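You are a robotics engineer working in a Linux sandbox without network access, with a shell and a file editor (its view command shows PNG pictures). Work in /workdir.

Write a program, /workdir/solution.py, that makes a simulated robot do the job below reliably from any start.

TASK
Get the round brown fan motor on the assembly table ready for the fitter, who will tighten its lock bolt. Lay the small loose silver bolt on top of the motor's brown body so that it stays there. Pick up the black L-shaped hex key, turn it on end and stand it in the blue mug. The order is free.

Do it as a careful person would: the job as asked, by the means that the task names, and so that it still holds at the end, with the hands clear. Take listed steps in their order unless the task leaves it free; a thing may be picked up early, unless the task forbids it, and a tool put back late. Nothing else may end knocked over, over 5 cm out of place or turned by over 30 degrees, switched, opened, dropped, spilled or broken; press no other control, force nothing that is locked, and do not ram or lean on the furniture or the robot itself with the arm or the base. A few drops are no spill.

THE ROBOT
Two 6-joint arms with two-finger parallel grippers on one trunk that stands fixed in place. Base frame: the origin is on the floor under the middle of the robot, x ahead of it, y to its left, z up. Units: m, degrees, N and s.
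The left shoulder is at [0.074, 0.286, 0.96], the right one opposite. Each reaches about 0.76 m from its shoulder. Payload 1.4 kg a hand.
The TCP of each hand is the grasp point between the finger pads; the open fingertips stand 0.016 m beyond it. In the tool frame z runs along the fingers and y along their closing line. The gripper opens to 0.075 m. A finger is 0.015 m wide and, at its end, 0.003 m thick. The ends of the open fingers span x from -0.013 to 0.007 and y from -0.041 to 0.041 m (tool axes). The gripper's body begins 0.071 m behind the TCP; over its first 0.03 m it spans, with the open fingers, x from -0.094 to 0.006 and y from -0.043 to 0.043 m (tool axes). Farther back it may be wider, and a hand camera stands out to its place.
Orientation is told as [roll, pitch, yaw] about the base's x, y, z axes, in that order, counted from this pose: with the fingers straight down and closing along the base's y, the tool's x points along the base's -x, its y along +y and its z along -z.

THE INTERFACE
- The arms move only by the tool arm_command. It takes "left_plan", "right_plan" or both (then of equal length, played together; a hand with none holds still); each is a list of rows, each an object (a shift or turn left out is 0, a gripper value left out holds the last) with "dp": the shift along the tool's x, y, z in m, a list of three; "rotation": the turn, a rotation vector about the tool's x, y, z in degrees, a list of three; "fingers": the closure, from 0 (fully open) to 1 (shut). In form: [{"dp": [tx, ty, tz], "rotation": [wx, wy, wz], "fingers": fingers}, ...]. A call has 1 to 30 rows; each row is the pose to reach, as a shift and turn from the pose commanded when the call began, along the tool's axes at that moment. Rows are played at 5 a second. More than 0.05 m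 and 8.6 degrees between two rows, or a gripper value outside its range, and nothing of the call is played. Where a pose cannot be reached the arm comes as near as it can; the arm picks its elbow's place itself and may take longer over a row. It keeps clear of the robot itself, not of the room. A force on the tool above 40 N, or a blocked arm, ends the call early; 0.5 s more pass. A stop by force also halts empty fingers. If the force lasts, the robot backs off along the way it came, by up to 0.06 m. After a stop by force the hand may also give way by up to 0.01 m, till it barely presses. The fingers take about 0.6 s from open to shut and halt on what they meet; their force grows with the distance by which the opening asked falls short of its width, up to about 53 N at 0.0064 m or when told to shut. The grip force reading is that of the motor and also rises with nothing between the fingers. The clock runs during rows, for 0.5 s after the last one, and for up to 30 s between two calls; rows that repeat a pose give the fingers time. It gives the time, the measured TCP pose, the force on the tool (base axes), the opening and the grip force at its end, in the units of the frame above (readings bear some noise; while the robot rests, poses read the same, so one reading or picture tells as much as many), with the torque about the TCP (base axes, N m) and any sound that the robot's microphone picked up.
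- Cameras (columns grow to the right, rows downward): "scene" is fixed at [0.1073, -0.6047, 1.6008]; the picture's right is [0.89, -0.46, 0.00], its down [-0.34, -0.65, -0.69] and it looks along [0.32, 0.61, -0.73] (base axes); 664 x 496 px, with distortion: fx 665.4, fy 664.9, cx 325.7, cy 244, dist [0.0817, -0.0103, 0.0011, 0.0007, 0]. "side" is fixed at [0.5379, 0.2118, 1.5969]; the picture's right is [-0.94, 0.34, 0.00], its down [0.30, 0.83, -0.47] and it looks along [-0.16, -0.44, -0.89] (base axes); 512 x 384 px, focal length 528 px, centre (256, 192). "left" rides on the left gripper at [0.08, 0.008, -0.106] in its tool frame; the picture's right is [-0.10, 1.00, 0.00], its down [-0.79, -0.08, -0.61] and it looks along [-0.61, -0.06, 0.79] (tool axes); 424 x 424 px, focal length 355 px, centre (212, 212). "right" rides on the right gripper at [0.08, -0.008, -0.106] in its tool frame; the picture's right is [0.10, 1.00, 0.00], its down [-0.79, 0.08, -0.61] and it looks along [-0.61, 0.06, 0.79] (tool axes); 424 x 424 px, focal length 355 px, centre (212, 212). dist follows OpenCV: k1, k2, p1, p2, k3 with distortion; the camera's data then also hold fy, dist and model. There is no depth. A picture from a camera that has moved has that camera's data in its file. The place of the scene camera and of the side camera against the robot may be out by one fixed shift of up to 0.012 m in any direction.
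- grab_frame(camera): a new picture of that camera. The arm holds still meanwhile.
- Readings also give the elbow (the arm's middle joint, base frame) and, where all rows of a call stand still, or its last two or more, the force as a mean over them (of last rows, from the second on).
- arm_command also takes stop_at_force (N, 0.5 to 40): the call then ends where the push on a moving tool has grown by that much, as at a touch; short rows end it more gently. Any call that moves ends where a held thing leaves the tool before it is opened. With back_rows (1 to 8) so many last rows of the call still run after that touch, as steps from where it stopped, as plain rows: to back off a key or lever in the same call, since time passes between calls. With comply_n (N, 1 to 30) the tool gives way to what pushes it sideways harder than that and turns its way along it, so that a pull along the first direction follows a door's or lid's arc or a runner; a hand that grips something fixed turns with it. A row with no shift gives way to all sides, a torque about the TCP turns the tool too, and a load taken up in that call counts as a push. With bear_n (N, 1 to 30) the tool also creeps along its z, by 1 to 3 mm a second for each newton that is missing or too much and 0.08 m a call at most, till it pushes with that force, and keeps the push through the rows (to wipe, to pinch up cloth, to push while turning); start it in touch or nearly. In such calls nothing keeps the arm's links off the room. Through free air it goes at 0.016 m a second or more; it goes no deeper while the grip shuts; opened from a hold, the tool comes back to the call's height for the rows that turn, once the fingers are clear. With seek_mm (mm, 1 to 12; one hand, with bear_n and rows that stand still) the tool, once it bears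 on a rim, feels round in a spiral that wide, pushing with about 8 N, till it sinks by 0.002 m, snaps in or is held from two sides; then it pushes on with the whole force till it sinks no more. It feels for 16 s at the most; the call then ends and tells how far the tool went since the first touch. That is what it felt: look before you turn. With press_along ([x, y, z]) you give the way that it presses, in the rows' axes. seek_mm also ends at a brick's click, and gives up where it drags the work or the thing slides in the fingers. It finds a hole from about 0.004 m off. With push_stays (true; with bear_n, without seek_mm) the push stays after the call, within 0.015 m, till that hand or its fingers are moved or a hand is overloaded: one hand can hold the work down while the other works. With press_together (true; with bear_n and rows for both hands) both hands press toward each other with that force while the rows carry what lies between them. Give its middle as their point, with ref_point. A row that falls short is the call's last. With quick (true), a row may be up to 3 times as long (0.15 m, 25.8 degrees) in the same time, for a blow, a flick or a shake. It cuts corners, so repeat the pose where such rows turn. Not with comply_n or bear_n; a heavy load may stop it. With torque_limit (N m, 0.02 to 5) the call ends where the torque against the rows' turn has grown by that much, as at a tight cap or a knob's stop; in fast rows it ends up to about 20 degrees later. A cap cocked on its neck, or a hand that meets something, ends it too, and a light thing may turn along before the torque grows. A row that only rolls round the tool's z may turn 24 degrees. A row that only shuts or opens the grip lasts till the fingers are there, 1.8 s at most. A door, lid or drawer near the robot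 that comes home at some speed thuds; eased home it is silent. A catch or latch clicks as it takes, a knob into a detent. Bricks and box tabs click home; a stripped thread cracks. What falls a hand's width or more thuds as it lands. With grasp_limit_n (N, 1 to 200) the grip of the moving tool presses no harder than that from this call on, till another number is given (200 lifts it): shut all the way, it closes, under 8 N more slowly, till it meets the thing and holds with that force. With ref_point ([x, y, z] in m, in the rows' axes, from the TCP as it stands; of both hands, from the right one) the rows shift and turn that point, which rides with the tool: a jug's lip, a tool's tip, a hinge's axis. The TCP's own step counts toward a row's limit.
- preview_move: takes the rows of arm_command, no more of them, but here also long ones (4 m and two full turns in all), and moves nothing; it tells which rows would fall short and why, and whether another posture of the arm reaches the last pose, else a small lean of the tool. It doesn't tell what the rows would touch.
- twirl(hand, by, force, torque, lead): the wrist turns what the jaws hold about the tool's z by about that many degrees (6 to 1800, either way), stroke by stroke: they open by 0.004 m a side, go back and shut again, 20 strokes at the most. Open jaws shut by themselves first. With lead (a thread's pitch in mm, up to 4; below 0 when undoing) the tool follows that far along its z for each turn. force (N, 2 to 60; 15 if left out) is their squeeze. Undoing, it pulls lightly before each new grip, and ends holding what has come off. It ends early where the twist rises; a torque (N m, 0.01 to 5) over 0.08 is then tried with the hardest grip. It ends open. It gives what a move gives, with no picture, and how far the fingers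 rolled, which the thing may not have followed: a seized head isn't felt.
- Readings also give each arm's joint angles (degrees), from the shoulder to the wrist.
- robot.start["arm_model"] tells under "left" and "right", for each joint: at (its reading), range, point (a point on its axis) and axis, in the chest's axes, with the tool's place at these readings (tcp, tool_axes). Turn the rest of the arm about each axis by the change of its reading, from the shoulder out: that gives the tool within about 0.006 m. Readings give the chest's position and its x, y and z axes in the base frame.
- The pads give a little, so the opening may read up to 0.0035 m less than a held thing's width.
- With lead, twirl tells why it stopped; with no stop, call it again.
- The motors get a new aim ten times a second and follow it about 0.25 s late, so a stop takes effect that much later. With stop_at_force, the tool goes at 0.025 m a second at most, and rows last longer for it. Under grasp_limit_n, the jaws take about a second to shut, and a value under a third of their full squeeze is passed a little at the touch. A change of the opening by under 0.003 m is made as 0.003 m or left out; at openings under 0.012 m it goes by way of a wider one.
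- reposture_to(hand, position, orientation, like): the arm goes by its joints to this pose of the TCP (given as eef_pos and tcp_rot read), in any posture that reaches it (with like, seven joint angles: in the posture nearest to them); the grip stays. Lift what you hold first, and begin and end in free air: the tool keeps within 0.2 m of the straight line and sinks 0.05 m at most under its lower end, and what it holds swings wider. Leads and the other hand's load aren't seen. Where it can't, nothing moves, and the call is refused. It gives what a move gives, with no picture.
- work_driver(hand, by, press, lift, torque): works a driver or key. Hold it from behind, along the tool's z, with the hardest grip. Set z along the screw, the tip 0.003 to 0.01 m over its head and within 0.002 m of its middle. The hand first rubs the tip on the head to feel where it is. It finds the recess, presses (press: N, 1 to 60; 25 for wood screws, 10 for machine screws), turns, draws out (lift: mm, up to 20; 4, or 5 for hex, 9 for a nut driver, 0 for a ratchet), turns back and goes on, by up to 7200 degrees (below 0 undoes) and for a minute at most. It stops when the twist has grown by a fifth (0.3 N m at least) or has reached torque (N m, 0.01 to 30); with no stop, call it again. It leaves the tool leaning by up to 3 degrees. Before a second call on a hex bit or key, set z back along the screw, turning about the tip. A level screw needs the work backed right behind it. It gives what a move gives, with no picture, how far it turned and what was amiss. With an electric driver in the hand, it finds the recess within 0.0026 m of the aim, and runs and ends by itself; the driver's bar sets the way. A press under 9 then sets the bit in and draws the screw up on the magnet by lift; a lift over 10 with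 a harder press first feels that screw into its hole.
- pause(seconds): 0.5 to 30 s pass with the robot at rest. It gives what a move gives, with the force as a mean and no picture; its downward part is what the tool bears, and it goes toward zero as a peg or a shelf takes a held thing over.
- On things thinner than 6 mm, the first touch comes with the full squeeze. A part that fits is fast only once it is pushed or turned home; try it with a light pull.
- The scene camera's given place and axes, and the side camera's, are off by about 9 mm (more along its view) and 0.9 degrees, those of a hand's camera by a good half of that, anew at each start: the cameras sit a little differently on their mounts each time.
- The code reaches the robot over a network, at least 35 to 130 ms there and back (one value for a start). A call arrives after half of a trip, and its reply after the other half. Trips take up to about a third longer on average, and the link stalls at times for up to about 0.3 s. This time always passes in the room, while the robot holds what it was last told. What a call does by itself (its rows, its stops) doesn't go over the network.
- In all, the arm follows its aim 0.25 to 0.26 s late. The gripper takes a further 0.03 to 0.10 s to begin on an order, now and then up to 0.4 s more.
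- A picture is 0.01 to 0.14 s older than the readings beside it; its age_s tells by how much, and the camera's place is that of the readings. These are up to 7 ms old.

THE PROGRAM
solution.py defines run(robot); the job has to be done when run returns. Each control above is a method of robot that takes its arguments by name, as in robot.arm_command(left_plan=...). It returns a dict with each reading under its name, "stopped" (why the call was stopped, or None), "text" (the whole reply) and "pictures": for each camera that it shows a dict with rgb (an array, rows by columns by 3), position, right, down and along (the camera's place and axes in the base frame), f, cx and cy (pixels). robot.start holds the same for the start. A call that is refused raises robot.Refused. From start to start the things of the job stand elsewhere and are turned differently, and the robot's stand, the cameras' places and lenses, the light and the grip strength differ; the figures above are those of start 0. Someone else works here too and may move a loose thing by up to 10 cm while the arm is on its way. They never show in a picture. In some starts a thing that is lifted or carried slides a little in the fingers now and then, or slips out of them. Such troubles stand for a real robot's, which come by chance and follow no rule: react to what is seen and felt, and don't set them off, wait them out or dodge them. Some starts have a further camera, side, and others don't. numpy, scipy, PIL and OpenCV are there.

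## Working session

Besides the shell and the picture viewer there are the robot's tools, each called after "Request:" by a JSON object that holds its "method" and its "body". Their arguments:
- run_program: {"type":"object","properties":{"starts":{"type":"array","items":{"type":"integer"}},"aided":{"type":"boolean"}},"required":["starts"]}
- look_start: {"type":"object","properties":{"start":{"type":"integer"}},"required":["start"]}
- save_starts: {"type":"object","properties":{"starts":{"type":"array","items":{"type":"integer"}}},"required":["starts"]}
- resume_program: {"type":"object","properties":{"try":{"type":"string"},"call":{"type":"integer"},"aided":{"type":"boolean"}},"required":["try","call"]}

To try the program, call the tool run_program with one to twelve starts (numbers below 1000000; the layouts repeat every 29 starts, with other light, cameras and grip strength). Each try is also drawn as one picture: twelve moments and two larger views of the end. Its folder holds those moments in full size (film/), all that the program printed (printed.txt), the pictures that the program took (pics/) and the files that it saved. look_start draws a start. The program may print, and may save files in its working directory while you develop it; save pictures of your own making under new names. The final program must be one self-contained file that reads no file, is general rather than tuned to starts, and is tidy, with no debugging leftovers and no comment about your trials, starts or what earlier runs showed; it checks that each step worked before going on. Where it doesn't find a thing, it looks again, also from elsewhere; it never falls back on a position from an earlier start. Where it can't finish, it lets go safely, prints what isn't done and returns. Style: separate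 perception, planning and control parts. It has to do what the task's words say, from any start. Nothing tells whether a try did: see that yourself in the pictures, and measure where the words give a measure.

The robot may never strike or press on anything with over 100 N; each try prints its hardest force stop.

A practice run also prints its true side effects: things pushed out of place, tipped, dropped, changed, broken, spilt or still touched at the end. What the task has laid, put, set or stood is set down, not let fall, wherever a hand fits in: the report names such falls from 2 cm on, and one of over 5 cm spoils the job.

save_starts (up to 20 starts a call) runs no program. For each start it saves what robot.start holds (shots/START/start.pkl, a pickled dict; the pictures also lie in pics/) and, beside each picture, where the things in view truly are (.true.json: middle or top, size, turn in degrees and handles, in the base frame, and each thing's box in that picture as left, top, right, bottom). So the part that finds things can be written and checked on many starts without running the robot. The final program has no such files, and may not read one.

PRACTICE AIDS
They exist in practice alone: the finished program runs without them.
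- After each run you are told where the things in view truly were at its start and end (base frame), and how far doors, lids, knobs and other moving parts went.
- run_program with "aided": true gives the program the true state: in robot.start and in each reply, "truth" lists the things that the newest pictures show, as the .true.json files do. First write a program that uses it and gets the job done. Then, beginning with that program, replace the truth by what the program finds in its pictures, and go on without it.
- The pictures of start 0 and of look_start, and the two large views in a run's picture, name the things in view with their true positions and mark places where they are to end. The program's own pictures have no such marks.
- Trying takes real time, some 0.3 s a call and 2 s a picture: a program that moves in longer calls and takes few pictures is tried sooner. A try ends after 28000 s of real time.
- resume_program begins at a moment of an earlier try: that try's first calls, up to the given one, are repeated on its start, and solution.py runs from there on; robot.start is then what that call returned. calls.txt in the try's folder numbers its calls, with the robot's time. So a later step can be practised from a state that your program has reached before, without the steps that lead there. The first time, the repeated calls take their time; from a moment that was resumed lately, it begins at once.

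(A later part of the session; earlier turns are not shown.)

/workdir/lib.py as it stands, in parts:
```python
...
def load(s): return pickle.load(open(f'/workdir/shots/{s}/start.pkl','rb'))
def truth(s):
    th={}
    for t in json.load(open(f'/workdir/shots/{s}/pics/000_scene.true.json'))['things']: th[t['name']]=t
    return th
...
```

```bash
cd /workdir && cat src/20_perception.py
```

```text
# ---------------------------------------------------------------------------
# Perception
# ---------------------------------------------------------------------------
@dataclass
class Thing:
    """Something seen in a picture.

    place is the foot of the motor's or mug's axis, the corner of the key or the
    middle of the bolt. heading points along the key's long leg, the bolt's shank
    or the mug's handle; side tells on which side the key's short leg lies. marks
    are points of the thing's own frame with their pixels, and distance is that of
    the first mark from the camera, where the thing's size tells it.
    """
    name: str
    place: np.ndarray
    heading: float = None
    side: int = 1
    score: float = 0.0
    marks: list = field(default_factory=list)
    distance: float = None


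class View:
    """A colour-balanced picture with its camera and the pixels that the hand leaves free."""

    def __init__(self, rgb, camera, hidden=None):
        self.camera = camera
        self.free = np.ones(rgb.shape[:2], np.float32)
        if hidden is not None:
            self.free[hidden] = 0.0
        colour = rgb.astype(np.float32)
        top, bottom = colour.max(2), colour.min(2)
        grey = (top - bottom < 0.3 * top) & (top > 55) & (top < 245) & (self.free > 0)
        if grey.sum() > 500:
            tint = np.median(colour[grey] / colour[grey].mean(1, keepdims=True), axis=0)
            colour /= tint
        self.colour = colour
        self.light = colour.max(2)
        smooth = cv2.GaussianBlur(colour, (0, 0), 0.8)
        red, green, blue = smooth.transpose(2, 0, 1)
        self.redness = (red - green) / (red + green + 10)
        self.blueness = (blue - np.maximum(red, green)) / (blue + red + 10)
        self.tinted = (smooth.max(2) - smooth.min(2)) / (smooth.max(2) + 10)

    def at_pixels(self, image, pixels):
        flat = pixels.reshape(-1, 2)
        values = ndimage.map_coordinates(image, [flat[:, 1], flat[:, 0]], order=1, mode="constant")
        return values.reshape(pixels.shape[:-1])

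    def at(self, image, points):
        return self.at_pixels(image, self.camera.project(points))

    def pixel_size(self, point):
        return float(self.camera.depth(point) / self.camera.focal[0])


class PlanView:
    """A view resampled on a level grid; the first index runs along heading, the second to its left."""

    def __init__(self, view, origin, extent, step, heading=0.0):
        self.step = step
        self.first, self.second = (np.arange(low, high + step / 2, step) for low, high in extent)
        self.points = (origin + self.first[:, None, None] * level(heading)
                       + self.second[None, :, None] * level(heading + 90.0))
        self.pixels = np.clip(view.camera.project(self.points), -1e4, 1e4).astype(np.float32)
        self.free = self.of(view.free, cv2.BORDER_CONSTANT) > 0.99

    def of(self, image, border=cv2.BORDER_REPLICATE):
        return cv2.remap(image, self.pixels[..., 0], self.pixels[..., 1], cv2.INTER_LINEAR, borderMode=border)

    def cells(self, length):
        """The odd number of cells nearest to a length."""
        return 2 * int(length / self.step / 2) + 1

    def disc(self, diameter):
        return cv2.getStructuringElement(cv2.MORPH_ELLIPSE, (self.cells(diameter),) * 2)

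    def lookup(self, image, cells):
        index = np.rint(cells).astype(int)
        return image[np.clip(index[..., 0], 0, image.shape[0] - 1), np.clip(index[..., 1], 0, image.shape[1] - 1)]


def search_area(view, height, step, near, radius):
    """Plan view of the whole work area, or of the surroundings of a place."""
    if near is None:
        return PlanView(view, UP * (TABLE_Z + height), WORK_AREA, step)
    return PlanView(view, np.array([near[0], near[1], TABLE_Z + height]), [(-radius, radius)] * 2, step)


def table_like(view, plan):
    """Cells that are as pale and colourless as the bare table."""
    light, plain = plan.of(view.light), (plan.of(view.tinted) < 0.13) & plan.free
    if plain.sum() < 50:
        return plain
    usual = np.percentile(light[plain], 65)
    return plain & (light > 0.55 * usual) & (light < 1.6 * usual)


def pattern(along, across, angles, step):
    """Cell offsets of a set of points, for each of the angles."""
    along, across = np.broadcast_arrays(np.asarray(along, float), np.asarray(across, float))
    return (along.ravel()[:, None] * level(angles)[:, None, :2]
            + across.ravel()[:, None] * level(angles + 90.0)[:, None, :2]) / step


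# --- fingers ---------------------------------------------------------------
def finger_outline(opening, side):
    """Outline of one finger as the hand camera sees it, in the tool frame."""
    outline = np.array([[-0.085, 0.0, -0.060], [-0.051, 0.0, -0.046], [-0.037, 0.0, -0.036],
                        [-0.017, 0.0, 0.0], [-0.004, 0.0, 0.0143], [0.006, 0.0004, 0.016],
                        [0.006, 0.003, 0.016], [0.0055, 0.0082, -0.010], [0.0055, 0.020, -0.038],
                        [0.0055, 0.030, -0.062], [-0.040, 0.060, -0.090]])
    return (outline + [0.0, opening / 2, 0.0]) * [1, side, 1]


def fingertip(side):
    return np.array([TIP_X[1], side * (FULL_OPENING / 2 + TIP_HALF_THICKNESS), TIP_Z])


def hand_mask(mount, opening, shape, margin):
    """Pixels hidden by the fingers and the gripper's body; mount is the camera in the tool frame."""
    mask = np.zeros(shape, np.uint8)
    for side in (-1, 1):
        cv2.fillPoly(mask, [np.rint(mount.project(finger_outline(opening, side))).astype(np.int32)], 1)
    body = np.array([[-0.002, -0.2, -0.0525], [-0.002, 0.2, -0.0525], [0.0, 0.2, -0.11], [0.0, -0.2, -0.11]])
    cv2.fillPoly(mask, [np.rint(mount.project(body)).astype(np.int32)], 1)
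    return cv2.dilate(mask, cv2.getStructuringElement(cv2.MORPH_ELLIPSE, (2 * margin + 1,) * 2)) > 0


def find_fingertips(rgb, mount):
    """Pixels of the two tips of the fully open fingers, or None where they do not stand out."""
    light = np.log(cv2.GaussianBlur(rgb.max(2).astype(np.float32), (0, 0), 0.6) + 10)
    half, reach, fine, tips = 22, 42, 8, []
    for side in (-1, 1):
        expected = mount.project(fingertip(side))
        corners = mount.project(finger_outline(FULL_OPENING, side)) - expected + [half, half - 12]
        shape = np.zeros(((2 * half + 1) * fine,) * 2, np.float32)
        cv2.fillPoly(shape, [np.rint((corners + 0.5) * fine - 0.5).astype(np.int32)], 1.0)
        shape = cv2.resize(shape, (2 * half + 1,) * 2, interpolation=cv2.INTER_AREA)
        left, top = np.rint(expected).astype(int) - [half + reach, half - 12 + reach]
        window = light[top:top + 2 * (half + reach) + 1, left:left + 2 * (half + reach) + 1]
        match = cv2.matchTemplate(window, 1.0 - shape, cv2.TM_CCOEFF_NORMED)
        _, best, _, (u, v) = cv2.minMaxLoc(match[1:-1, 1:-1])
        if best < 0.93:
            return None
        offset = [(line[0] - line[2]) / (2 * (line[0] - 2 * line[1] + line[2]) - 1e-9)
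                  for line in (match[v + 1, u:u + 3], match[v:v + 3, u + 1])]
        tips.append(np.array([left + u + 1 + half, top + v + 1 + half - 12]) + offset)
    return np.array(tips)


# --- motor and mug ---------------------------------------------------------
def outline_of(camera, points, count):
    """Evenly spread points on the outline of a convex body, with outward normals in the picture."""
    pixels = camera.project(points)
    hull = cv2.convexHull(pixels.astype(np.float32), returnPoints=False)[:, 0]
    hull = np.r_[hull, hull[0]]
    sides = np.diff(pixels[hull], axis=0)
    lengths = np.linalg.norm(sides, axis=1) + 1e-9
    run = np.r_[0.0, np.cumsum(lengths)]
    stations = (np.arange(count) + 0.5) * run[-1] / count
    index = np.searchsorted(run, stations) - 1
    share = ((stations - run[index]) / lengths[index])[:, None]
    normals = sides[index, ::-1] * [1, -1] / lengths[index, None]
    return points[hull[index]] * (1 - share) + points[hull[index + 1]] * share, normals


def falling_edges(view, image, pixels, normals, reach):
    """Offset along each normal of the steepest fall of the image, and the height of that fall."""
    offsets = np.arange(-reach - 2.5, reach + 2.51, 0.5)
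    track = pixels[:, None] + normals[:, None] * offsets[None, :, None]
    values = view.at_pixels(image, track)
    free = ndimage.minimum_filter1d(view.at_pixels(view.free, track), 11, axis=1) > 0.99
    fall = -ndimage.gaussian_filter1d(values, 2.0, axis=1, order=1) * 5.0 * free
    peak = 5 + np.argmax((fall * (1 - 0.4 * (offsets / (reach + 2.5)) ** 2))[:, 5:-5], axis=1)
    before, at, after = (fall[np.arange(len(fall)), peak + k] for k in (-1, 0, 1))
    nudge = np.clip((before - after) / np.minimum(2 * (before - 2 * at + after), -1e-9), -0.5, 0.5)
    return offsets[peak] + 0.5 * nudge, at * (before > 0) * (after > 0)


def motor_contours(view, place):
    body = np.concatenate([ring(radius, height) for radius, height in MOTOR_PROFILE]) + place
    points, normals = outline_of(view.camera, body, 90)
    excess = view.colour[..., 0] - view.colour[..., 1]
    inside = view.at(excess, place + ring(0.05, 0.055, 24))
    return [(points, normals, excess / max(np.percentile(inside, 70), 8.0), 0.2, 0.0)]


def mug_contours(view, place):
    body = np.concatenate([ring(radius, height) for radius, height in MUG_PROFILE]) + place
    points, normals = outline_of(view.camera, body, 70)
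    low = points[:, 2] < place[2] + MUG_PROFILE[-1][1] - 0.004
    excess = view.colour[..., 2] - view.colour[..., 0]
    contours = [(points[low], normals[low], excess / 60.0, 0.12, 0.0)]
    rim, normals = outline_of(view.camera, place + ring(RIM_RADIUS, RIM_HEIGHT), 60)
    bead = RIM_BEAD / view.pixel_size(place + UP * RIM_HEIGHT)
    if view.camera.position[2] > place[2] + RIM_HEIGHT + 0.03:
        contours.append((rim, normals, np.log(view.colour[..., 0] + 15), 0.25, -bead))
    return contours


def fit_round_thing(view, contours_of, place, height_play):
    """Move a round thing till its contours lie on edges. Gives the place and the share of them that do."""
    pixel = view.pixel_size(place + UP * 0.05)
    share = 0.0
    for reach in (0.016, 0.010, 0.006, 0.003, 0.003):
        reach = max(reach / pixel, 2.5)
        points, normals, offsets, strong = [], [], [], []
        for contour, normal, image, least, inset in contours_of(view, place):
            found, fall = falling_edges(view, image, view.camera.project(contour) + inset * normal, normal, reach)
            points.append(contour)
            normals.append(normal)
            offsets.append(found)
            strong.append(fall > least)
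        points, normals, offsets, strong = map(np.concatenate, (points, normals, offsets, strong))
        if strong.sum() < 12:
            return place, 0.0
        pixels = view.camera.project(points)
        slope = np.column_stack([((view.camera.project(points + 1e-4 * axis) - pixels) * normals).sum(1) / 1e-4
                                 for axis in np.eye(3)])
        shift, tolerance = np.zeros(3), max(reach / 4, 0.7)
        prior = np.diag(1 / np.array([0.05, 0.05, height_play]) ** 2)
        for _ in range(6):
            weight = strong / (1 + ((offsets - slope @ shift) / tolerance) ** 2) / 4
            shift = np.linalg.solve(slope.T @ (slope * weight[:, None]) + prior,
                                    slope.T @ (weight * offsets) + prior @ UP * (TABLE_Z - place[2]))
        place = place + shift
        share = float(np.mean(strong & (np.abs(offsets - slope @ shift) < max(1.2, 0.0015 / pixel))))
    return place, share


def find_round_thing(view, name, painted, radius, middle, contours_of, near, search):
    """The motor or the mug: a patch of its paint of the right size, then the fit of its outline."""
    plan = search_area(view, middle, 0.004, near, search + 0.1)
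    paint = ((plan.of(painted.astype(np.float32)) > 0.5) & plan.free).astype(np.float32)
    inner, outer = (cv2.filter2D(paint, -1, plan.disc(size).astype(np.float32), borderType=cv2.BORDER_CONSTANT)
                    for size in (2 * radius, 2 * radius + 0.18))
    apart = cv2.filter2D(paint, -1, plan.disc(2 * radius + 0.10).astype(np.float32), borderType=cv2.BORDER_CONSTANT)
    cover = (inner - (outer - apart)) / plan.disc(2 * radius).sum()
    best = None
    for _ in range(2):
        cell = np.unravel_index(np.argmax(cover), cover.shape)
        if cover[cell] < 0.06:
            break
        cv2.circle(cover, (int(cell[1]), int(cell[0])), plan.cells(1.5 * radius), 0.0, -1)
        spot = plan.points[cell] - UP * middle
        away = level(bearing(spot - view.camera.position))
        for start in (spot, spot + 0.02 * away, spot - 0.02 * away):
            place, share = fit_round_thing(view, contours_of, start, 0.008)
            if share > 0.3 and abs(place[2] - TABLE_Z) < 0.04 and (best is None or share > best.score):
                centre = place + UP * middle
                best = Thing(name, place, score=share, marks=[(UP * middle, view.camera.project(centre))],
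                             distance=float(np.linalg.norm(centre - view.camera.position)))
    return best


def find_motor(view, near=None, search=0.15):
    return find_round_thing(view, "motor", view.redness > 0.09, MOTOR_RADIUS, 0.035, motor_contours, near, search)


def find_mug(view, near=None, search=0.15):
    return find_round_thing(view, "mug", view.blueness > 0.15, MUG_RADIUS, 0.045, mug_contours, near, search)


# --- hex key ---------------------------------------------------------------
def find_key(view, near=None, search=0.2):
    """The key lying on the table: a thin dark L with pale table on both sides."""
    plan = search_area(view, KEY_RADIUS, 0.0015, near, search)
    light = plan.of(view.light)
    behind = cv2.morphologyEx(light, cv2.MORPH_CLOSE, plan.disc(0.017))
    dark = np.clip((1 - light / (behind + 5) - 0.2) / 0.3, 0, 1) * plan.free
    wide = np.where(plan.free, cv2.dilate(dark, np.ones((3, 3))), 0.3)
    table = np.where(plan.free, table_like(view, plan) * (1 - dark), 0.4)
    anchors = np.argwhere((dark > 0.5) & (cv2.blur(table, (plan.cells(0.025),) * 2) > 0.3))
    if len(anchors) == 0:
        return None
    anchors = anchors[::1 + len(anchors) // 4000]
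    angles, lead = np.arange(0.0, 360.0, 2.0), 0.010
    long_leg = np.linspace(0.0, KEY_LONG - lead - 0.006, 9)
    straight = plan.lookup(wide, anchors[:, None, None] + pattern(long_leg, 0, angles, plan.step)).mean(2)
    anchor, angle = np.unravel_index(np.argsort(-straight, axis=None)[:3000], straight.shape)

    def mean_of(image, along, across):
        return plan.lookup(image, anchors[anchor, None] + pattern(along, across, angles[angle], plan.step)).mean(1)

    stem = (straight[anchor, angle] * mean_of(table, long_leg[:, None], [-0.009, 0.009])
            - 0.5 * mean_of(dark, KEY_LONG - lead + np.array([0.010, 0.016]), 0)
            - 0.5 * mean_of(dark, -lead - np.array([0.008, 0.014]), 0))
    short_leg = np.linspace(0.010, KEY_SHORT - 0.004, 4)
    scores = np.array([0.6 * stem + 0.4 * mean_of(wide, -lead, side * short_leg)
                       * (0.5 + 0.5 * mean_of(table, [[-lead - 0.009], [-lead + 0.009]], side * short_leg))
                       for side in (-1, 1)])
    side, best = np.unravel_index(np.argmax(scores), scores.shape)
    if scores[side, best] < 0.62:
        return None
    heading = angles[angle[best]]
    corner = plan.points[tuple(anchors[anchor[best]])] - lead * level(heading)
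    key = Thing("key", corner, heading, 2 * int(side) - 1, float(scores[side, best]))
    return refine_key(view, refine_key(view, key))


def trace_leg(view, corner, heading, length):
    """Centre line of a leg of the key as a point and a heading, and its end if that is in sight."""
    plan = PlanView(view, corner, [(0.009, length + 0.020), (-0.009, 0.009)], 0.0004, heading)
    light = plan.of(view.light)
    flank = np.minimum(light[:, :4].mean(1), light[:, -4:].mean(1))
    dark = np.clip((0.75 - light / (flank[:, None] + 1)) / 0.25, 0, 1)
    width = dark.sum(1) * plan.step
    clear = plan.free.all(1) & (flank > 0.6 * np.percentile(flank, 80))
    solid = clear & (width > 0.003) & (width < 0.011)
    used = solid & (plan.first < length - 0.006)
    if used.sum() < 12:
        return corner, heading, None
    middle = (dark @ plan.second) / (dark.sum(1) + 1e-9)
    for _ in range(3):
        slant, offset = np.polyfit(plan.first[used], middle[used], 1)
        misses = np.abs(middle - slant * plan.first - offset)
        used &= misses < max(0.0004, 2.5 * np.median(misses[used]))
    point, heading = corner + offset * level(heading + 90.0), heading + np.degrees(np.arctan(slant))
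    last = np.flatnonzero(solid & (misses < 0.002)).max(initial=0)
    if last + 12 >= len(width) or not clear[last - 5:last + 12].all() or width[last + 6:last + 12].max() > 0.001:
        return point, heading, None
    reach = plan.first[last - 5] + plan.step * (np.minimum(width[last - 5:last + 12] / np.median(width[used]), 1).sum() - 0.5)
    sight = point + reach * level(heading) - view.camera.position
    reach -= 0.6 * KEY_RADIUS * abs(sight @ level(heading) / sight[2])
    return point, heading, point + reach * level(heading)


def refine_key(view, key):
    point, heading, tip = trace_leg(view, key.place, key.heading, KEY_LONG)
    short_point, short_heading, toe = trace_leg(view, key.place, heading + 90.0 * key.side, KEY_SHORT)
    middle = short_point + 0.018 * level(short_heading)
    corner = point + ((middle - point) @ level(heading)) * level(heading)
    marks = [(np.zeros(3), view.camera.project(corner))]
    if tip is not None and abs(gap(tip, corner) / KEY_LONG - 1) < 0.12:
        marks.append((np.array([KEY_LONG, 0.0, 0.0]), view.camera.project(tip)))
    return replace(key, place=corner, heading=wrap(heading), marks=marks)


# --- bolt ------------------------------------------------------------------
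def contrast_map(view, plan):
    """How much each cell differs in brightness from its wider surroundings."""
    light = plan.of(view.colour).mean(2)
    usual = cv2.medianBlur(np.clip(light, 0, 255).astype(np.uint8), plan.cells(0.03)).astype(np.float32)
    return np.abs(light - usual) / (usual + 10)


def find_bolt(view, near=None, search=0.15):
    """The bolt lying on the table: a short, colourless bar of shine and shade on bare table."""
    plan = search_area(view, BOLT_AXIS_HEIGHT, 0.0015, near, search)
    contrast = contrast_map(view, plan)
    busy = np.clip((cv2.blur(contrast, (3, 3)) - 0.05) / 0.2, 0, 1) * plan.free
    plain = (plan.of(view.tinted) < 0.22) & plan.free
    table = np.where(plan.free, table_like(view, plan) * (1 - busy), 0.5)
    blob = cv2.blur(busy * plain, (plan.cells(0.012),) * 2)
    anchors = np.argwhere((blob > 0.2) & (cv2.blur(table, (plan.cells(0.06),) * 2) > 0.45))
    if len(anchors) == 0:
        return None
    anchors = anchors[::1 + len(anchors) // 5000]
    angles = np.arange(0.0, 180.0, 10.0)

    def values(image, along, across):
        return plan.lookup(image, anchors[:, None, None] + pattern(along, across, angles, plan.step))

    along = np.linspace(-0.015, 0.015, 7)
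    bar = values(busy * plain, along[:, None], [-0.0015, 0.0015])
    around = np.arange(0.0, 360.0, 15.0)
    alone = values(table, 0.032 * level(around)[:, 0], 0.019 * level(around)[:, 1]).mean(2)
    ends = values(cv2.dilate(cv2.blur(busy, (3, 3)), plan.disc(0.011)), [-0.031, 0.031], 0).max(2)
    black = values(plan.of(view.light) < 0.42 * np.median(plan.of(view.light)[table > 0.9]), along, 0).mean(2)
    scores = ((0.6 * bar.mean(2) + 0.4 * np.sort(bar, axis=2)[..., :5].mean(2))
              * alone ** 2 * (1 - 0.6 * ends) * (1 - 0.6 * black ** 2))
    anchor, angle = np.unravel_index(np.argmax(scores), scores.shape)
    if scores[anchor, angle] < 0.25:
        return None
    bolt = Thing("bolt", plan.points[tuple(anchors[anchor])], angles[angle], score=float(scores[anchor, angle]))
    return refine_bolt(view, bolt)


def bolt_outline(camera, place, heading):
    """Points on the outline of a lying bolt, with their outward normals in the picture."""
    circle = ring(1.0, 0.0, 12)[:, [2, 0, 1]]
    axes = turn([0, 0, heading]) @ turn([0, 4.0, 0])
    neck = BOLT_HEAD_LENGTH - BOLT_LENGTH / 2
    parts = []
    for ends, radius, count in (((-BOLT_LENGTH / 2, neck), BOLT_HEAD_RADIUS, 26),
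                                ((neck, BOLT_LENGTH / 2), BOLT_SHANK_RADIUS, 44)):
        body = np.concatenate([circle * radius + [end, 0, 0] for end in ends]) @ axes.T + place
        parts.append((*outline_of(camera, body, count), cv2.convexHull(camera.project(body).astype(np.float32))))
    points, normals = [], []
    for (own, normal, _), (_, _, other) in zip(parts, parts[::-1]):
        outside = [cv2.pointPolygonTest(other, tuple(map(float, pixel)), False) < 0 for pixel in camera.project(own)]
        points.append(own[outside])
        normals.append(normal[outside])
    return np.concatenate(points), np.concatenate(normals)


def refine_bolt(view, bolt, reach=0.005):
    """Shift, turn and scale the bolt's outline onto the edges in the picture."""
    light = np.log(cv2.GaussianBlur(view.colour.mean(2), (0, 0), 0.7) + 10)
    slopes = [cv2.Sobel(light, cv2.CV_32F, *order, scale=0.125) for order in ((1, 0), (0, 1))]

    def best_near(place, heading, scale, step, swing, growth):
        shifts = np.stack(np.meshgrid(*[np.arange(-5, 6) * step] * 2, [0.0]), -1).reshape(-1, 3)
        best = (-1.0,)
        for angle in heading + swing:
            points, normals = bolt_outline(view.camera, place, angle)
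            for size in scale * growth:
                pixels = view.camera.project(place + size * (points - place) + shifts[:, None])
                across = sum(view.at_pixels(slope, pixels) * normals[:, k] for k, slope in enumerate(slopes))
                scores = np.sqrt(np.minimum(np.abs(across), 0.12)).mean(1)
                best = max(best, (scores.max(), tuple(place + shifts[np.argmax(scores)]), angle, size))
        return best

    fits = [best_near(bolt.place, bolt.heading + flip, 1.0, reach / 5, np.arange(-12.0, 13.0, 4.0),
                      np.array([0.94, 1.0, 1.06])) for flip in (0.0, 180.0)]
    _, place, heading, _ = max(best_near(np.array(place), heading, size, 0.0003, np.arange(-3.0, 3.1, 1.0),
                                         np.array([0.97, 1.0, 1.03])) for _, place, heading, size in fits)
    place = np.array(place)
    return replace(bolt, place=place, heading=wrap(heading), marks=[(np.zeros(3), view.camera.project(place))])
```

```bash
cd /workdir && cat lib.py dev.py build.py tp.py tv.py t3.py; cat cal3.py
```

```text
import numpy as np, cv2, pickle, json, os
from scipy.spatial.transform import Rotation as Rot
R0=np.diag([-1.,1.,-1.])
def rot_from_reading(rpy): return Rot.from_euler('xyz',rpy,degrees=True).as_matrix()@R0
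def reading_from_rot(R): return Rot.from_matrix(R@R0.T).as_euler('xyz',degrees=True)
def rv(axis,deg): 
    a=np.asarray(axis,float); return Rot.from_rotvec(a/np.linalg.norm(a)*np.radians(deg)).as_matrix()
def tool_rot(yaw,lean=0.,roll=0.):
    "lean>0: fingers point away from the camera side (forward at yaw 0)"
    return rv([0,0,1],yaw)@rv([0,1,0],-lean)@rv([1,0,0],roll)@R0
class Kin:
    def __init__(s,start,hand):
        m=start['arm_model'][hand]; s.idx=[0,1,3,4,5,6]
        c=np.array(start['chest position'])
        s.at=np.array(m['at'])[s.idx]; s.rng=np.array(m['range'])[s.idx]
        s.pt=np.array(m['point'])[s.idx]+c; s.ax=np.array(m['axis'])[s.idx]; s.ax/=np.linalg.norm(s.ax,axis=1)[:,None]
        s.tcp=np.array(m['tcp'])+c; s.R=Rot.from_matrix(np.array(m['tool_axes']).T).as_matrix()
    def fk(s,q):
        R=np.eye(3);t=np.zeros(3);P=[];A=[]
        for i in range(6):
            P.append(R@s.pt[i]+t);A.append(R@s.ax[i])
            Ri=cv2.Rodrigues(s.ax[i]*np.radians(q[i]-s.at[i]))[0]
            t=t+R@(s.pt[i]-Ri@s.pt[i]);R=R@Ri
        return R@s.tcp+t,R@s.R,np.array(P),np.array(A)
    def ik(s,p,R,q0,it=60,lim=True):
        q=np.array(q0,float)
        for k in range(it):
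            pp,RR,P,A=s.fk(q)
            e=np.r_[p-pp,0.2*cv2.Rodrigues(R@RR.T)[0].ravel()]
            if np.linalg.norm(e)<2e-4: break
            J=np.r_[np.cross(A,pp-P).T,0.2*A.T]
            dq=np.degrees(J.T@np.linalg.solve(J@J.T+1e-4*np.eye(6),e))
            q=q+dq*min(1,20/np.abs(dq).max())
            if lim:q=np.clip(q,s.rng[:,0],s.rng[:,1])
        return q,np.linalg.norm(e)
    def margin(s,q): return np.minimum(q-s.rng[:,0],s.rng[:,1]-q).min()
def project(p,X):
    X=np.asarray(X,float)-p['position']; z=X@p['along']; x=X@p['right']/z; y=X@p['down']/z
    if 'dist' in p:
        k1,k2,p1,p2,k3=p['dist']; r=x*x+y*y; g=1+k1*r+k2*r*r+k3*r**3
        x,y=x*g+2*p1*x*y+p2*(r+2*x*x),y*g+p1*(r+2*y*y)+2*p2*x*y
    return np.stack([x*p['f']+p['cx'],y*p.get('fy',p['f'])+p['cy']],-1)
def ray(p,uv):
    uv=np.asarray(uv,float)
    K=np.array([[p['f'],0,p['cx']],[0,p.get('fy',p['f']),p['cy']],[0,0,1]])
    n=cv2.undistortPoints(uv.reshape(-1,1,2),K,np.asarray(p.get('dist',np.zeros(5)),float)).reshape(uv.shape)
    return n[...,:1]*p['right']+n[...,1:]*p['down']+p['along']
def on_plane(p,uv,z):
    d=ray(p,uv); return p['position']+d*((z-p['position'][2])/d[...,2:])
def load(s): return pickle.load(open(f'/workdir/shots/{s}/start.pkl','rb'))
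def truth(s):
    th={}
    for t in json.load(open(f'/workdir/shots/{s}/pics/000_scene.true.json'))['things']: th[t['name']]=t
    return th
def mont(ims,n,fn):
    h=max(i.shape[0] for i in ims);w=max(i.shape[1] for i in ims)
    M=np.zeros(((len(ims)+n-1)//n*h,n*w,3),np.uint8)
    for k,i in enumerate(ims):
        if i.ndim==2:i=np.dstack([i]*3)
        M[k//n*h:k//n*h+i.shape[0],k%n*w:k%n*w+i.shape[1]]=i
    cv2.imwrite(fn,M[:,:,::-1])
from lib import *
class Rec:
    "wraps the robot and records every reply"
    def __init__(s,robot): s.r=robot; s.log=[('start',{},robot.start)]; s.start=robot.start; s.Refused=robot.Refused
    def __getattr__(s,n):
        f=getattr(s.r,n)
        def g(**k):
            o=f(**k); s.log.append((n,k,o)); return o
        return g
    def save(s): pickle.dump(s.log,open('log.pkl','wb'))
class Arm:
    def __init__(s,robot,hand): s.r=robot; s.h=hand; s.o=robot.start; s.kin=Kin(robot.start,hand)
    @property
    def p(s): return np.array(s.o[s.h+'_eef_pos'])
    @property
    def R(s): return rot_from_reading(s.o[s.h+'_tcp_rot'])
    def move(s,p,R=None,fingers=None,step=0.04,**kw):
        p0,Rm=s.p,s.R; R=Rm if R is None else R
        d=Rm.T@(np.array(p)-p0); w=np.degrees(Rot.from_matrix(Rm.T@R).as_rotvec())
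        n=int(max(np.ceil(np.linalg.norm(d)/step),np.ceil(np.linalg.norm(w)/7),1))
        rows=[{'dp':list(map(float,d*(i+1)/n)),'rotation':list(map(float,w*(i+1)/n))} for i in range(n)]
        if fingers is not None: rows[0]['fingers']=fingers
        s.o=s.r.arm_command(**{s.h+'_plan':rows},**kw)
        print(s.h,'t',s.o['time'],'err mm',((s.p-p)*1000).round(1),'deg',np.degrees(Rot.from_matrix(s.R@R.T).as_rotvec()).round(1),'F',s.o[s.h+'_force'],s.o['stopped'],list(s.o.get('pictures',{})))
        return s.o
import glob,sys
s='\n\n'.join(open(f).read() for f in sorted(glob.glob('/workdir/src/[0-9]*.py')))
open('/workdir/core.py','w').write(s)
if len(sys.argv)>1: s+='\n\n'+open('/workdir/src/'+sys.argv[1]+'_tail.py').read()
open('/workdir/solution.py','w').write(s)
import lib,sys,os,time
from core import *
def nominal(st,h):
    c=Camera.of(st['pictures'][h]); R=lib.rot_from_reading(st[h+'_tcp_rot']); t=np.array(st[h+'_eef_pos'])
    return c.placed(R.T@(c.position-t),R.T@c.axes)
def true_things(T):
    o={}
    for n,t in T.items():
        if 'centre' not in t: continue
        c=np.array(t['centre']); y=t['yaw']
        if n=='fan motor': o['motor']=(c*[1,1,0]+UP*.78,None)
        if n=='enamel mug': o['mug']=((c-0.016*level(y))*[1,1,0]+UP*.78,y)
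        if n=='hex key': o['key']=(c+.0447*level(y)-.0152*level(y+90),y+180)
        if n=='mounting bolt': o['bolt']=(c,y)
    if 'mug' in T and 'mug' not in o: o['mug']=(np.array(T['mug']['top'])*[1,1,0]+UP*.78,T['mug']['yaw'])
    return o
F=dict(motor=find_motor,mug=find_mug,key=find_key,bolt=find_bolt)
if __name__=='__main__':
  names=sys.argv[1].split(','); tt=0; n=0
  for name in names:
    ok=[];miss=[];bad=[]
    for s in sorted(int(x) for x in os.listdir('shots')):
        st=lib.load(s); T=true_things(lib.truth(s))
        for c,p in st['pictures'].items():
            hid=hand_mask(nominal(st,c),.075,p['rgb'].shape[:2],18) if c in('left','right') else None
            v=View(p['rgb'],Camera.of(p),hid); t0=time.time(); r=F[name](v); tt+=time.time()-t0; n+=1
            vis=v.at(v.free,T[name][0][None]+UP*.02)[0]>0
            if r is None:
                if vis: miss.append(f'{s}{c[:2]}')
            elif gap(r.place,T[name][0])>0.05: bad.append(f'{s}{c[:2]}:{r.score:.2f}@{r.place[0]:.2f},{r.place[1]:.2f}')
            else: ok.append((gap(r.place,T[name][0]),r.place[2]-.78,r.score,0 if r.heading is None else abs(wrap(r.heading-T[name][1]))))
    ok=np.array(ok); print(name,'ok',len(ok),'pct 5/50/95 of gap,dz,score,dyaw',np.percentile(ok,[5,50,95],axis=0).T.round(3).tolist(),'flips',(ok[:,3]>90).sum(),'\n  miss',' '.join(miss),'\n  BAD',' '.join(bad))
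  print('s per call',tt/n)
  k=0
  for s in sorted(int(x) for x in os.listdir('shots')):
    st=lib.load(s)
    for c in('left','right'): k+=find_fingertips(st['pictures'][c]['rgb'],nominal(st,c)) is not None
  print('tips',k)
from tp import *
ims=[]
for a in sys.argv[2:]:
    s=int(a[:-2]); c={'sc':'scene','si':'side','le':'left','ri':'right'}[a[-2:]]; st=lib.load(s); p=st['pictures'][c]; T=true_things(lib.truth(s))
    hid=hand_mask(nominal(st,c),.075,p['rgb'].shape[:2],18) if c in('left','right') else None
    v=View(p['rgb'],Camera.of(p),hid); im=np.clip(v.colour*(0.6+.4*v.free[...,None]),0,255).astype('u1'); r=F[sys.argv[1]](v)
    u=v.camera.project(T[sys.argv[1]][0]+UP*.02)
    if r is not None: u=v.camera.project(r.place); cv2.circle(im,tuple(u.astype(int)),2,(255,0,0),-1)
    im=cv2.getRectSubPix(im,(200,200),tuple(map(float,u))); cv2.putText(im,a,(3,15),0,.5,(255,255,0),1); ims.append(im)
lib.mont(ims,8,'view/a.png')
from lib import *
import sys
log=pickle.load(open(sys.argv[1]+'/log.pkl','rb'))
ims=[]
sc=float(sys.argv[4]) if len(sys.argv)>4 else 1
for i,(n,k,o) in enumerate(log[1:]):
    for c,p in o.get('pictures',{}).items():
        if c in sys.argv[2].split(','):
            im=cv2.resize(p['rgb'],None,fx=sc,fy=sc,interpolation=cv2.INTER_AREA); cv2.putText(im,str(i+1),(5,20),0,0.6,(255,0,0),2); ims.append(im)
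mont(ims,int(sys.argv[3]),'view/a.png')
from lib import *
out=pickle.load(open('cal1.pkl','rb'))
def sk(v): return np.array([[0,-v[2],v[1]],[v[2],0,-v[0]],[-v[1],v[0],0]])
for run in ('004_start2','004_start31'):
  st=pickle.load(open(f'runs/{run}/log.pkl','rb'))[0][2]
  for h in ('right','left'):
    K=Kin(st,h); O=[o for o in out if o[0]==run and o[1]==h and o[7]>=3]
    A=[];y=[]
    for o in O:
        q=np.array(o[2])[K.idx]; p,R,P,Ax=K.fk(q)
        A.append(np.c_[np.degrees(Ax.T*np.radians(1)),o[5],np.zeros((3,6))]/0.15); y.append(np.degrees(o[3][:3])/0.15)
        A.append(np.c_[np.cross(Ax,p-P).T*np.radians(1)*1e3,np.zeros((3,3)),o[5],np.eye(3)]/0.7); y.append(o[4]*1e3/0.7)
    A=np.concatenate(A);y=np.concatenate(y); pr=np.diag(1/np.r_[[2]*6,[.6]*3,[5]*3,[1]*3])
    s=np.linalg.lstsq(np.r_[A,pr],np.r_[y,np.zeros(15)],rcond=None)[0]; r=(y-A@s).reshape(-1,6)*np.r_[[.15]*3,[.7]*3]
    print(run,h,'dq',s[:6].round(1),'mrot',s[6:9].round(1),'mshift',s[9:12].round(1),'base',s[12:].round(1),'sd',r.std(0).round(2), 'fk err',np.abs([K.fk(np.array(o[2])[K.idx])[0]-o[6] for o in O]).max().round(4))
```

```bash
cd /workdir && cat mont.py && python3 mont.py scene view/a.png 0 1 2 3 4 26 && python3 mont.py side view/b.png 0 1 2 3 4 26 && python3 -c "
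import lib,json
T=lib.truth(0)
for k,v in T.items(): print(k,{a:b for a,b in v.items() if a not in('name',)})
st=lib.load(0); print(st['arm_model']['right']); print(st.keys())
"
```

```text
import pickle,sys,numpy as np,cv2
cam=sys.argv[1]; ss=[int(x) for x in sys.argv[3:]]
ims=[]
for s in ss:
    d=pickle.load(open(f'shots/{s}/start.pkl','rb'))
    if cam in d['pictures']:
        im=d['pictures'][cam]['rgb'][:,:,::-1].copy()
        cv2.putText(im,str(s),(5,25),0,0.9,(0,255,255),2)
        ims.append(im)
h=max(i.shape[0] for i in ims);w=max(i.shape[1] for i in ims)
n=3 if cam=='scene' else 4
rows=(len(ims)+n-1)//n
M=np.zeros((rows*h,n*w,3),np.uint8)
for k,i in enumerate(ims): M[k//n*h:k//n*h+i.shape[0],k%n*w:k%n*w+i.shape[1]]=i
cv2.imwrite(sys.argv[2],M)
mounting bolt {'centre': [0.499, -0.289, 0.784], 'size': [0.036, 0.012, 0.011], 'yaw': 179.0, 'tilt': 5, 'foot_top_z': [0.777, 0.791], 'box': [476, 391, 503, 409]}
fan motor {'centre': [0.469, -0.188, 0.837], 'size': [0.146, 0.142, 0.115], 'yaw': 175.0, 'tilt': 0, 'foot_top_z': [0.78, 0.895], 'box': [375, 296, 482, 392]}
hex key {'centre': [0.413, -0.058, 0.782], 'size': [0.095, 0.036, 0.005], 'yaw': 179.0, 'tilt': 0, 'foot_top_z': [0.78, 0.785], 'handles': [[0.423, -0.043, 0.782]], 'box': [316, 284, 370, 324]}
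mug {'top': [0.61, -0.023, 0.784], 'size': [0.057, 0.057], 'yaw': 70.0}
enamel mug {'centre': [0.615, -0.009, 0.82], 'size': [0.118, 0.086, 0.08], 'yaw': 70.0, 'tilt': 0, 'foot_top_z': [0.78, 0.86], 'handles': [[0.635, 0.044, 0.831]], 'box': [417, 186, 477, 262]}
{'at': [-47.03, 3.86, 0.0, 93.7, 82.09, 90.71, -46.63], 'range': [[-148.0, 173.0], [-88.0, 118.0], [0.0, 0.0], [2.0, 175.0], [-88.0, 88.0], [2.0, 178.0], [-118.0, 118.0]], 'point': [[0.06, -0.3, -0.0409], [0.0737, -0.3146, 0.0], [0.0737, -0.3146, 0.0], [0.0858, -0.3276, 0.2634], [0.2567, -0.5111, 0.2906], [0.2839, -0.5404, 0.2169], [0.2568, -0.5119, 0.1814]], 'axis': [[0.0, 0.0, 1.0], [0.7317, 0.6817, 0.0], [0.0, 0.0, 0.0], [0.7317, 0.6817, 0.0], [0.7317, 0.6817, 0.0], [-0.6817, 0.7316, -0.0062], [-0.0049, -0.013, -0.9999]], 'slides': [False, False, False, False, False, False, False], 'tcp': [0.2122, -0.5133, 0.0506], 'tool_axes': [[-1.0, 0.0069, 0.0048], [0.0069, 0.9999, -0.0131], [-0.0049, -0.013, -0.9999]]}
dict_keys(['stopped', 'text', 'time', 'left_eef_pos', 'left_tcp_rot', 'left_force', 'left_wrist_torque', 'left_gripper_width', 'left_finger_force', 'left_joint angles', 'left_elbow', 'right_eef_pos', 'right_tcp_rot', 'right_force', 'right_wrist_torque', 'right_gripper_width', 'right_finger_force', 'right_joint angles', 'right_elbow', 'chest position', 'chest axes', 'pictures', 'arm_model'])
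```

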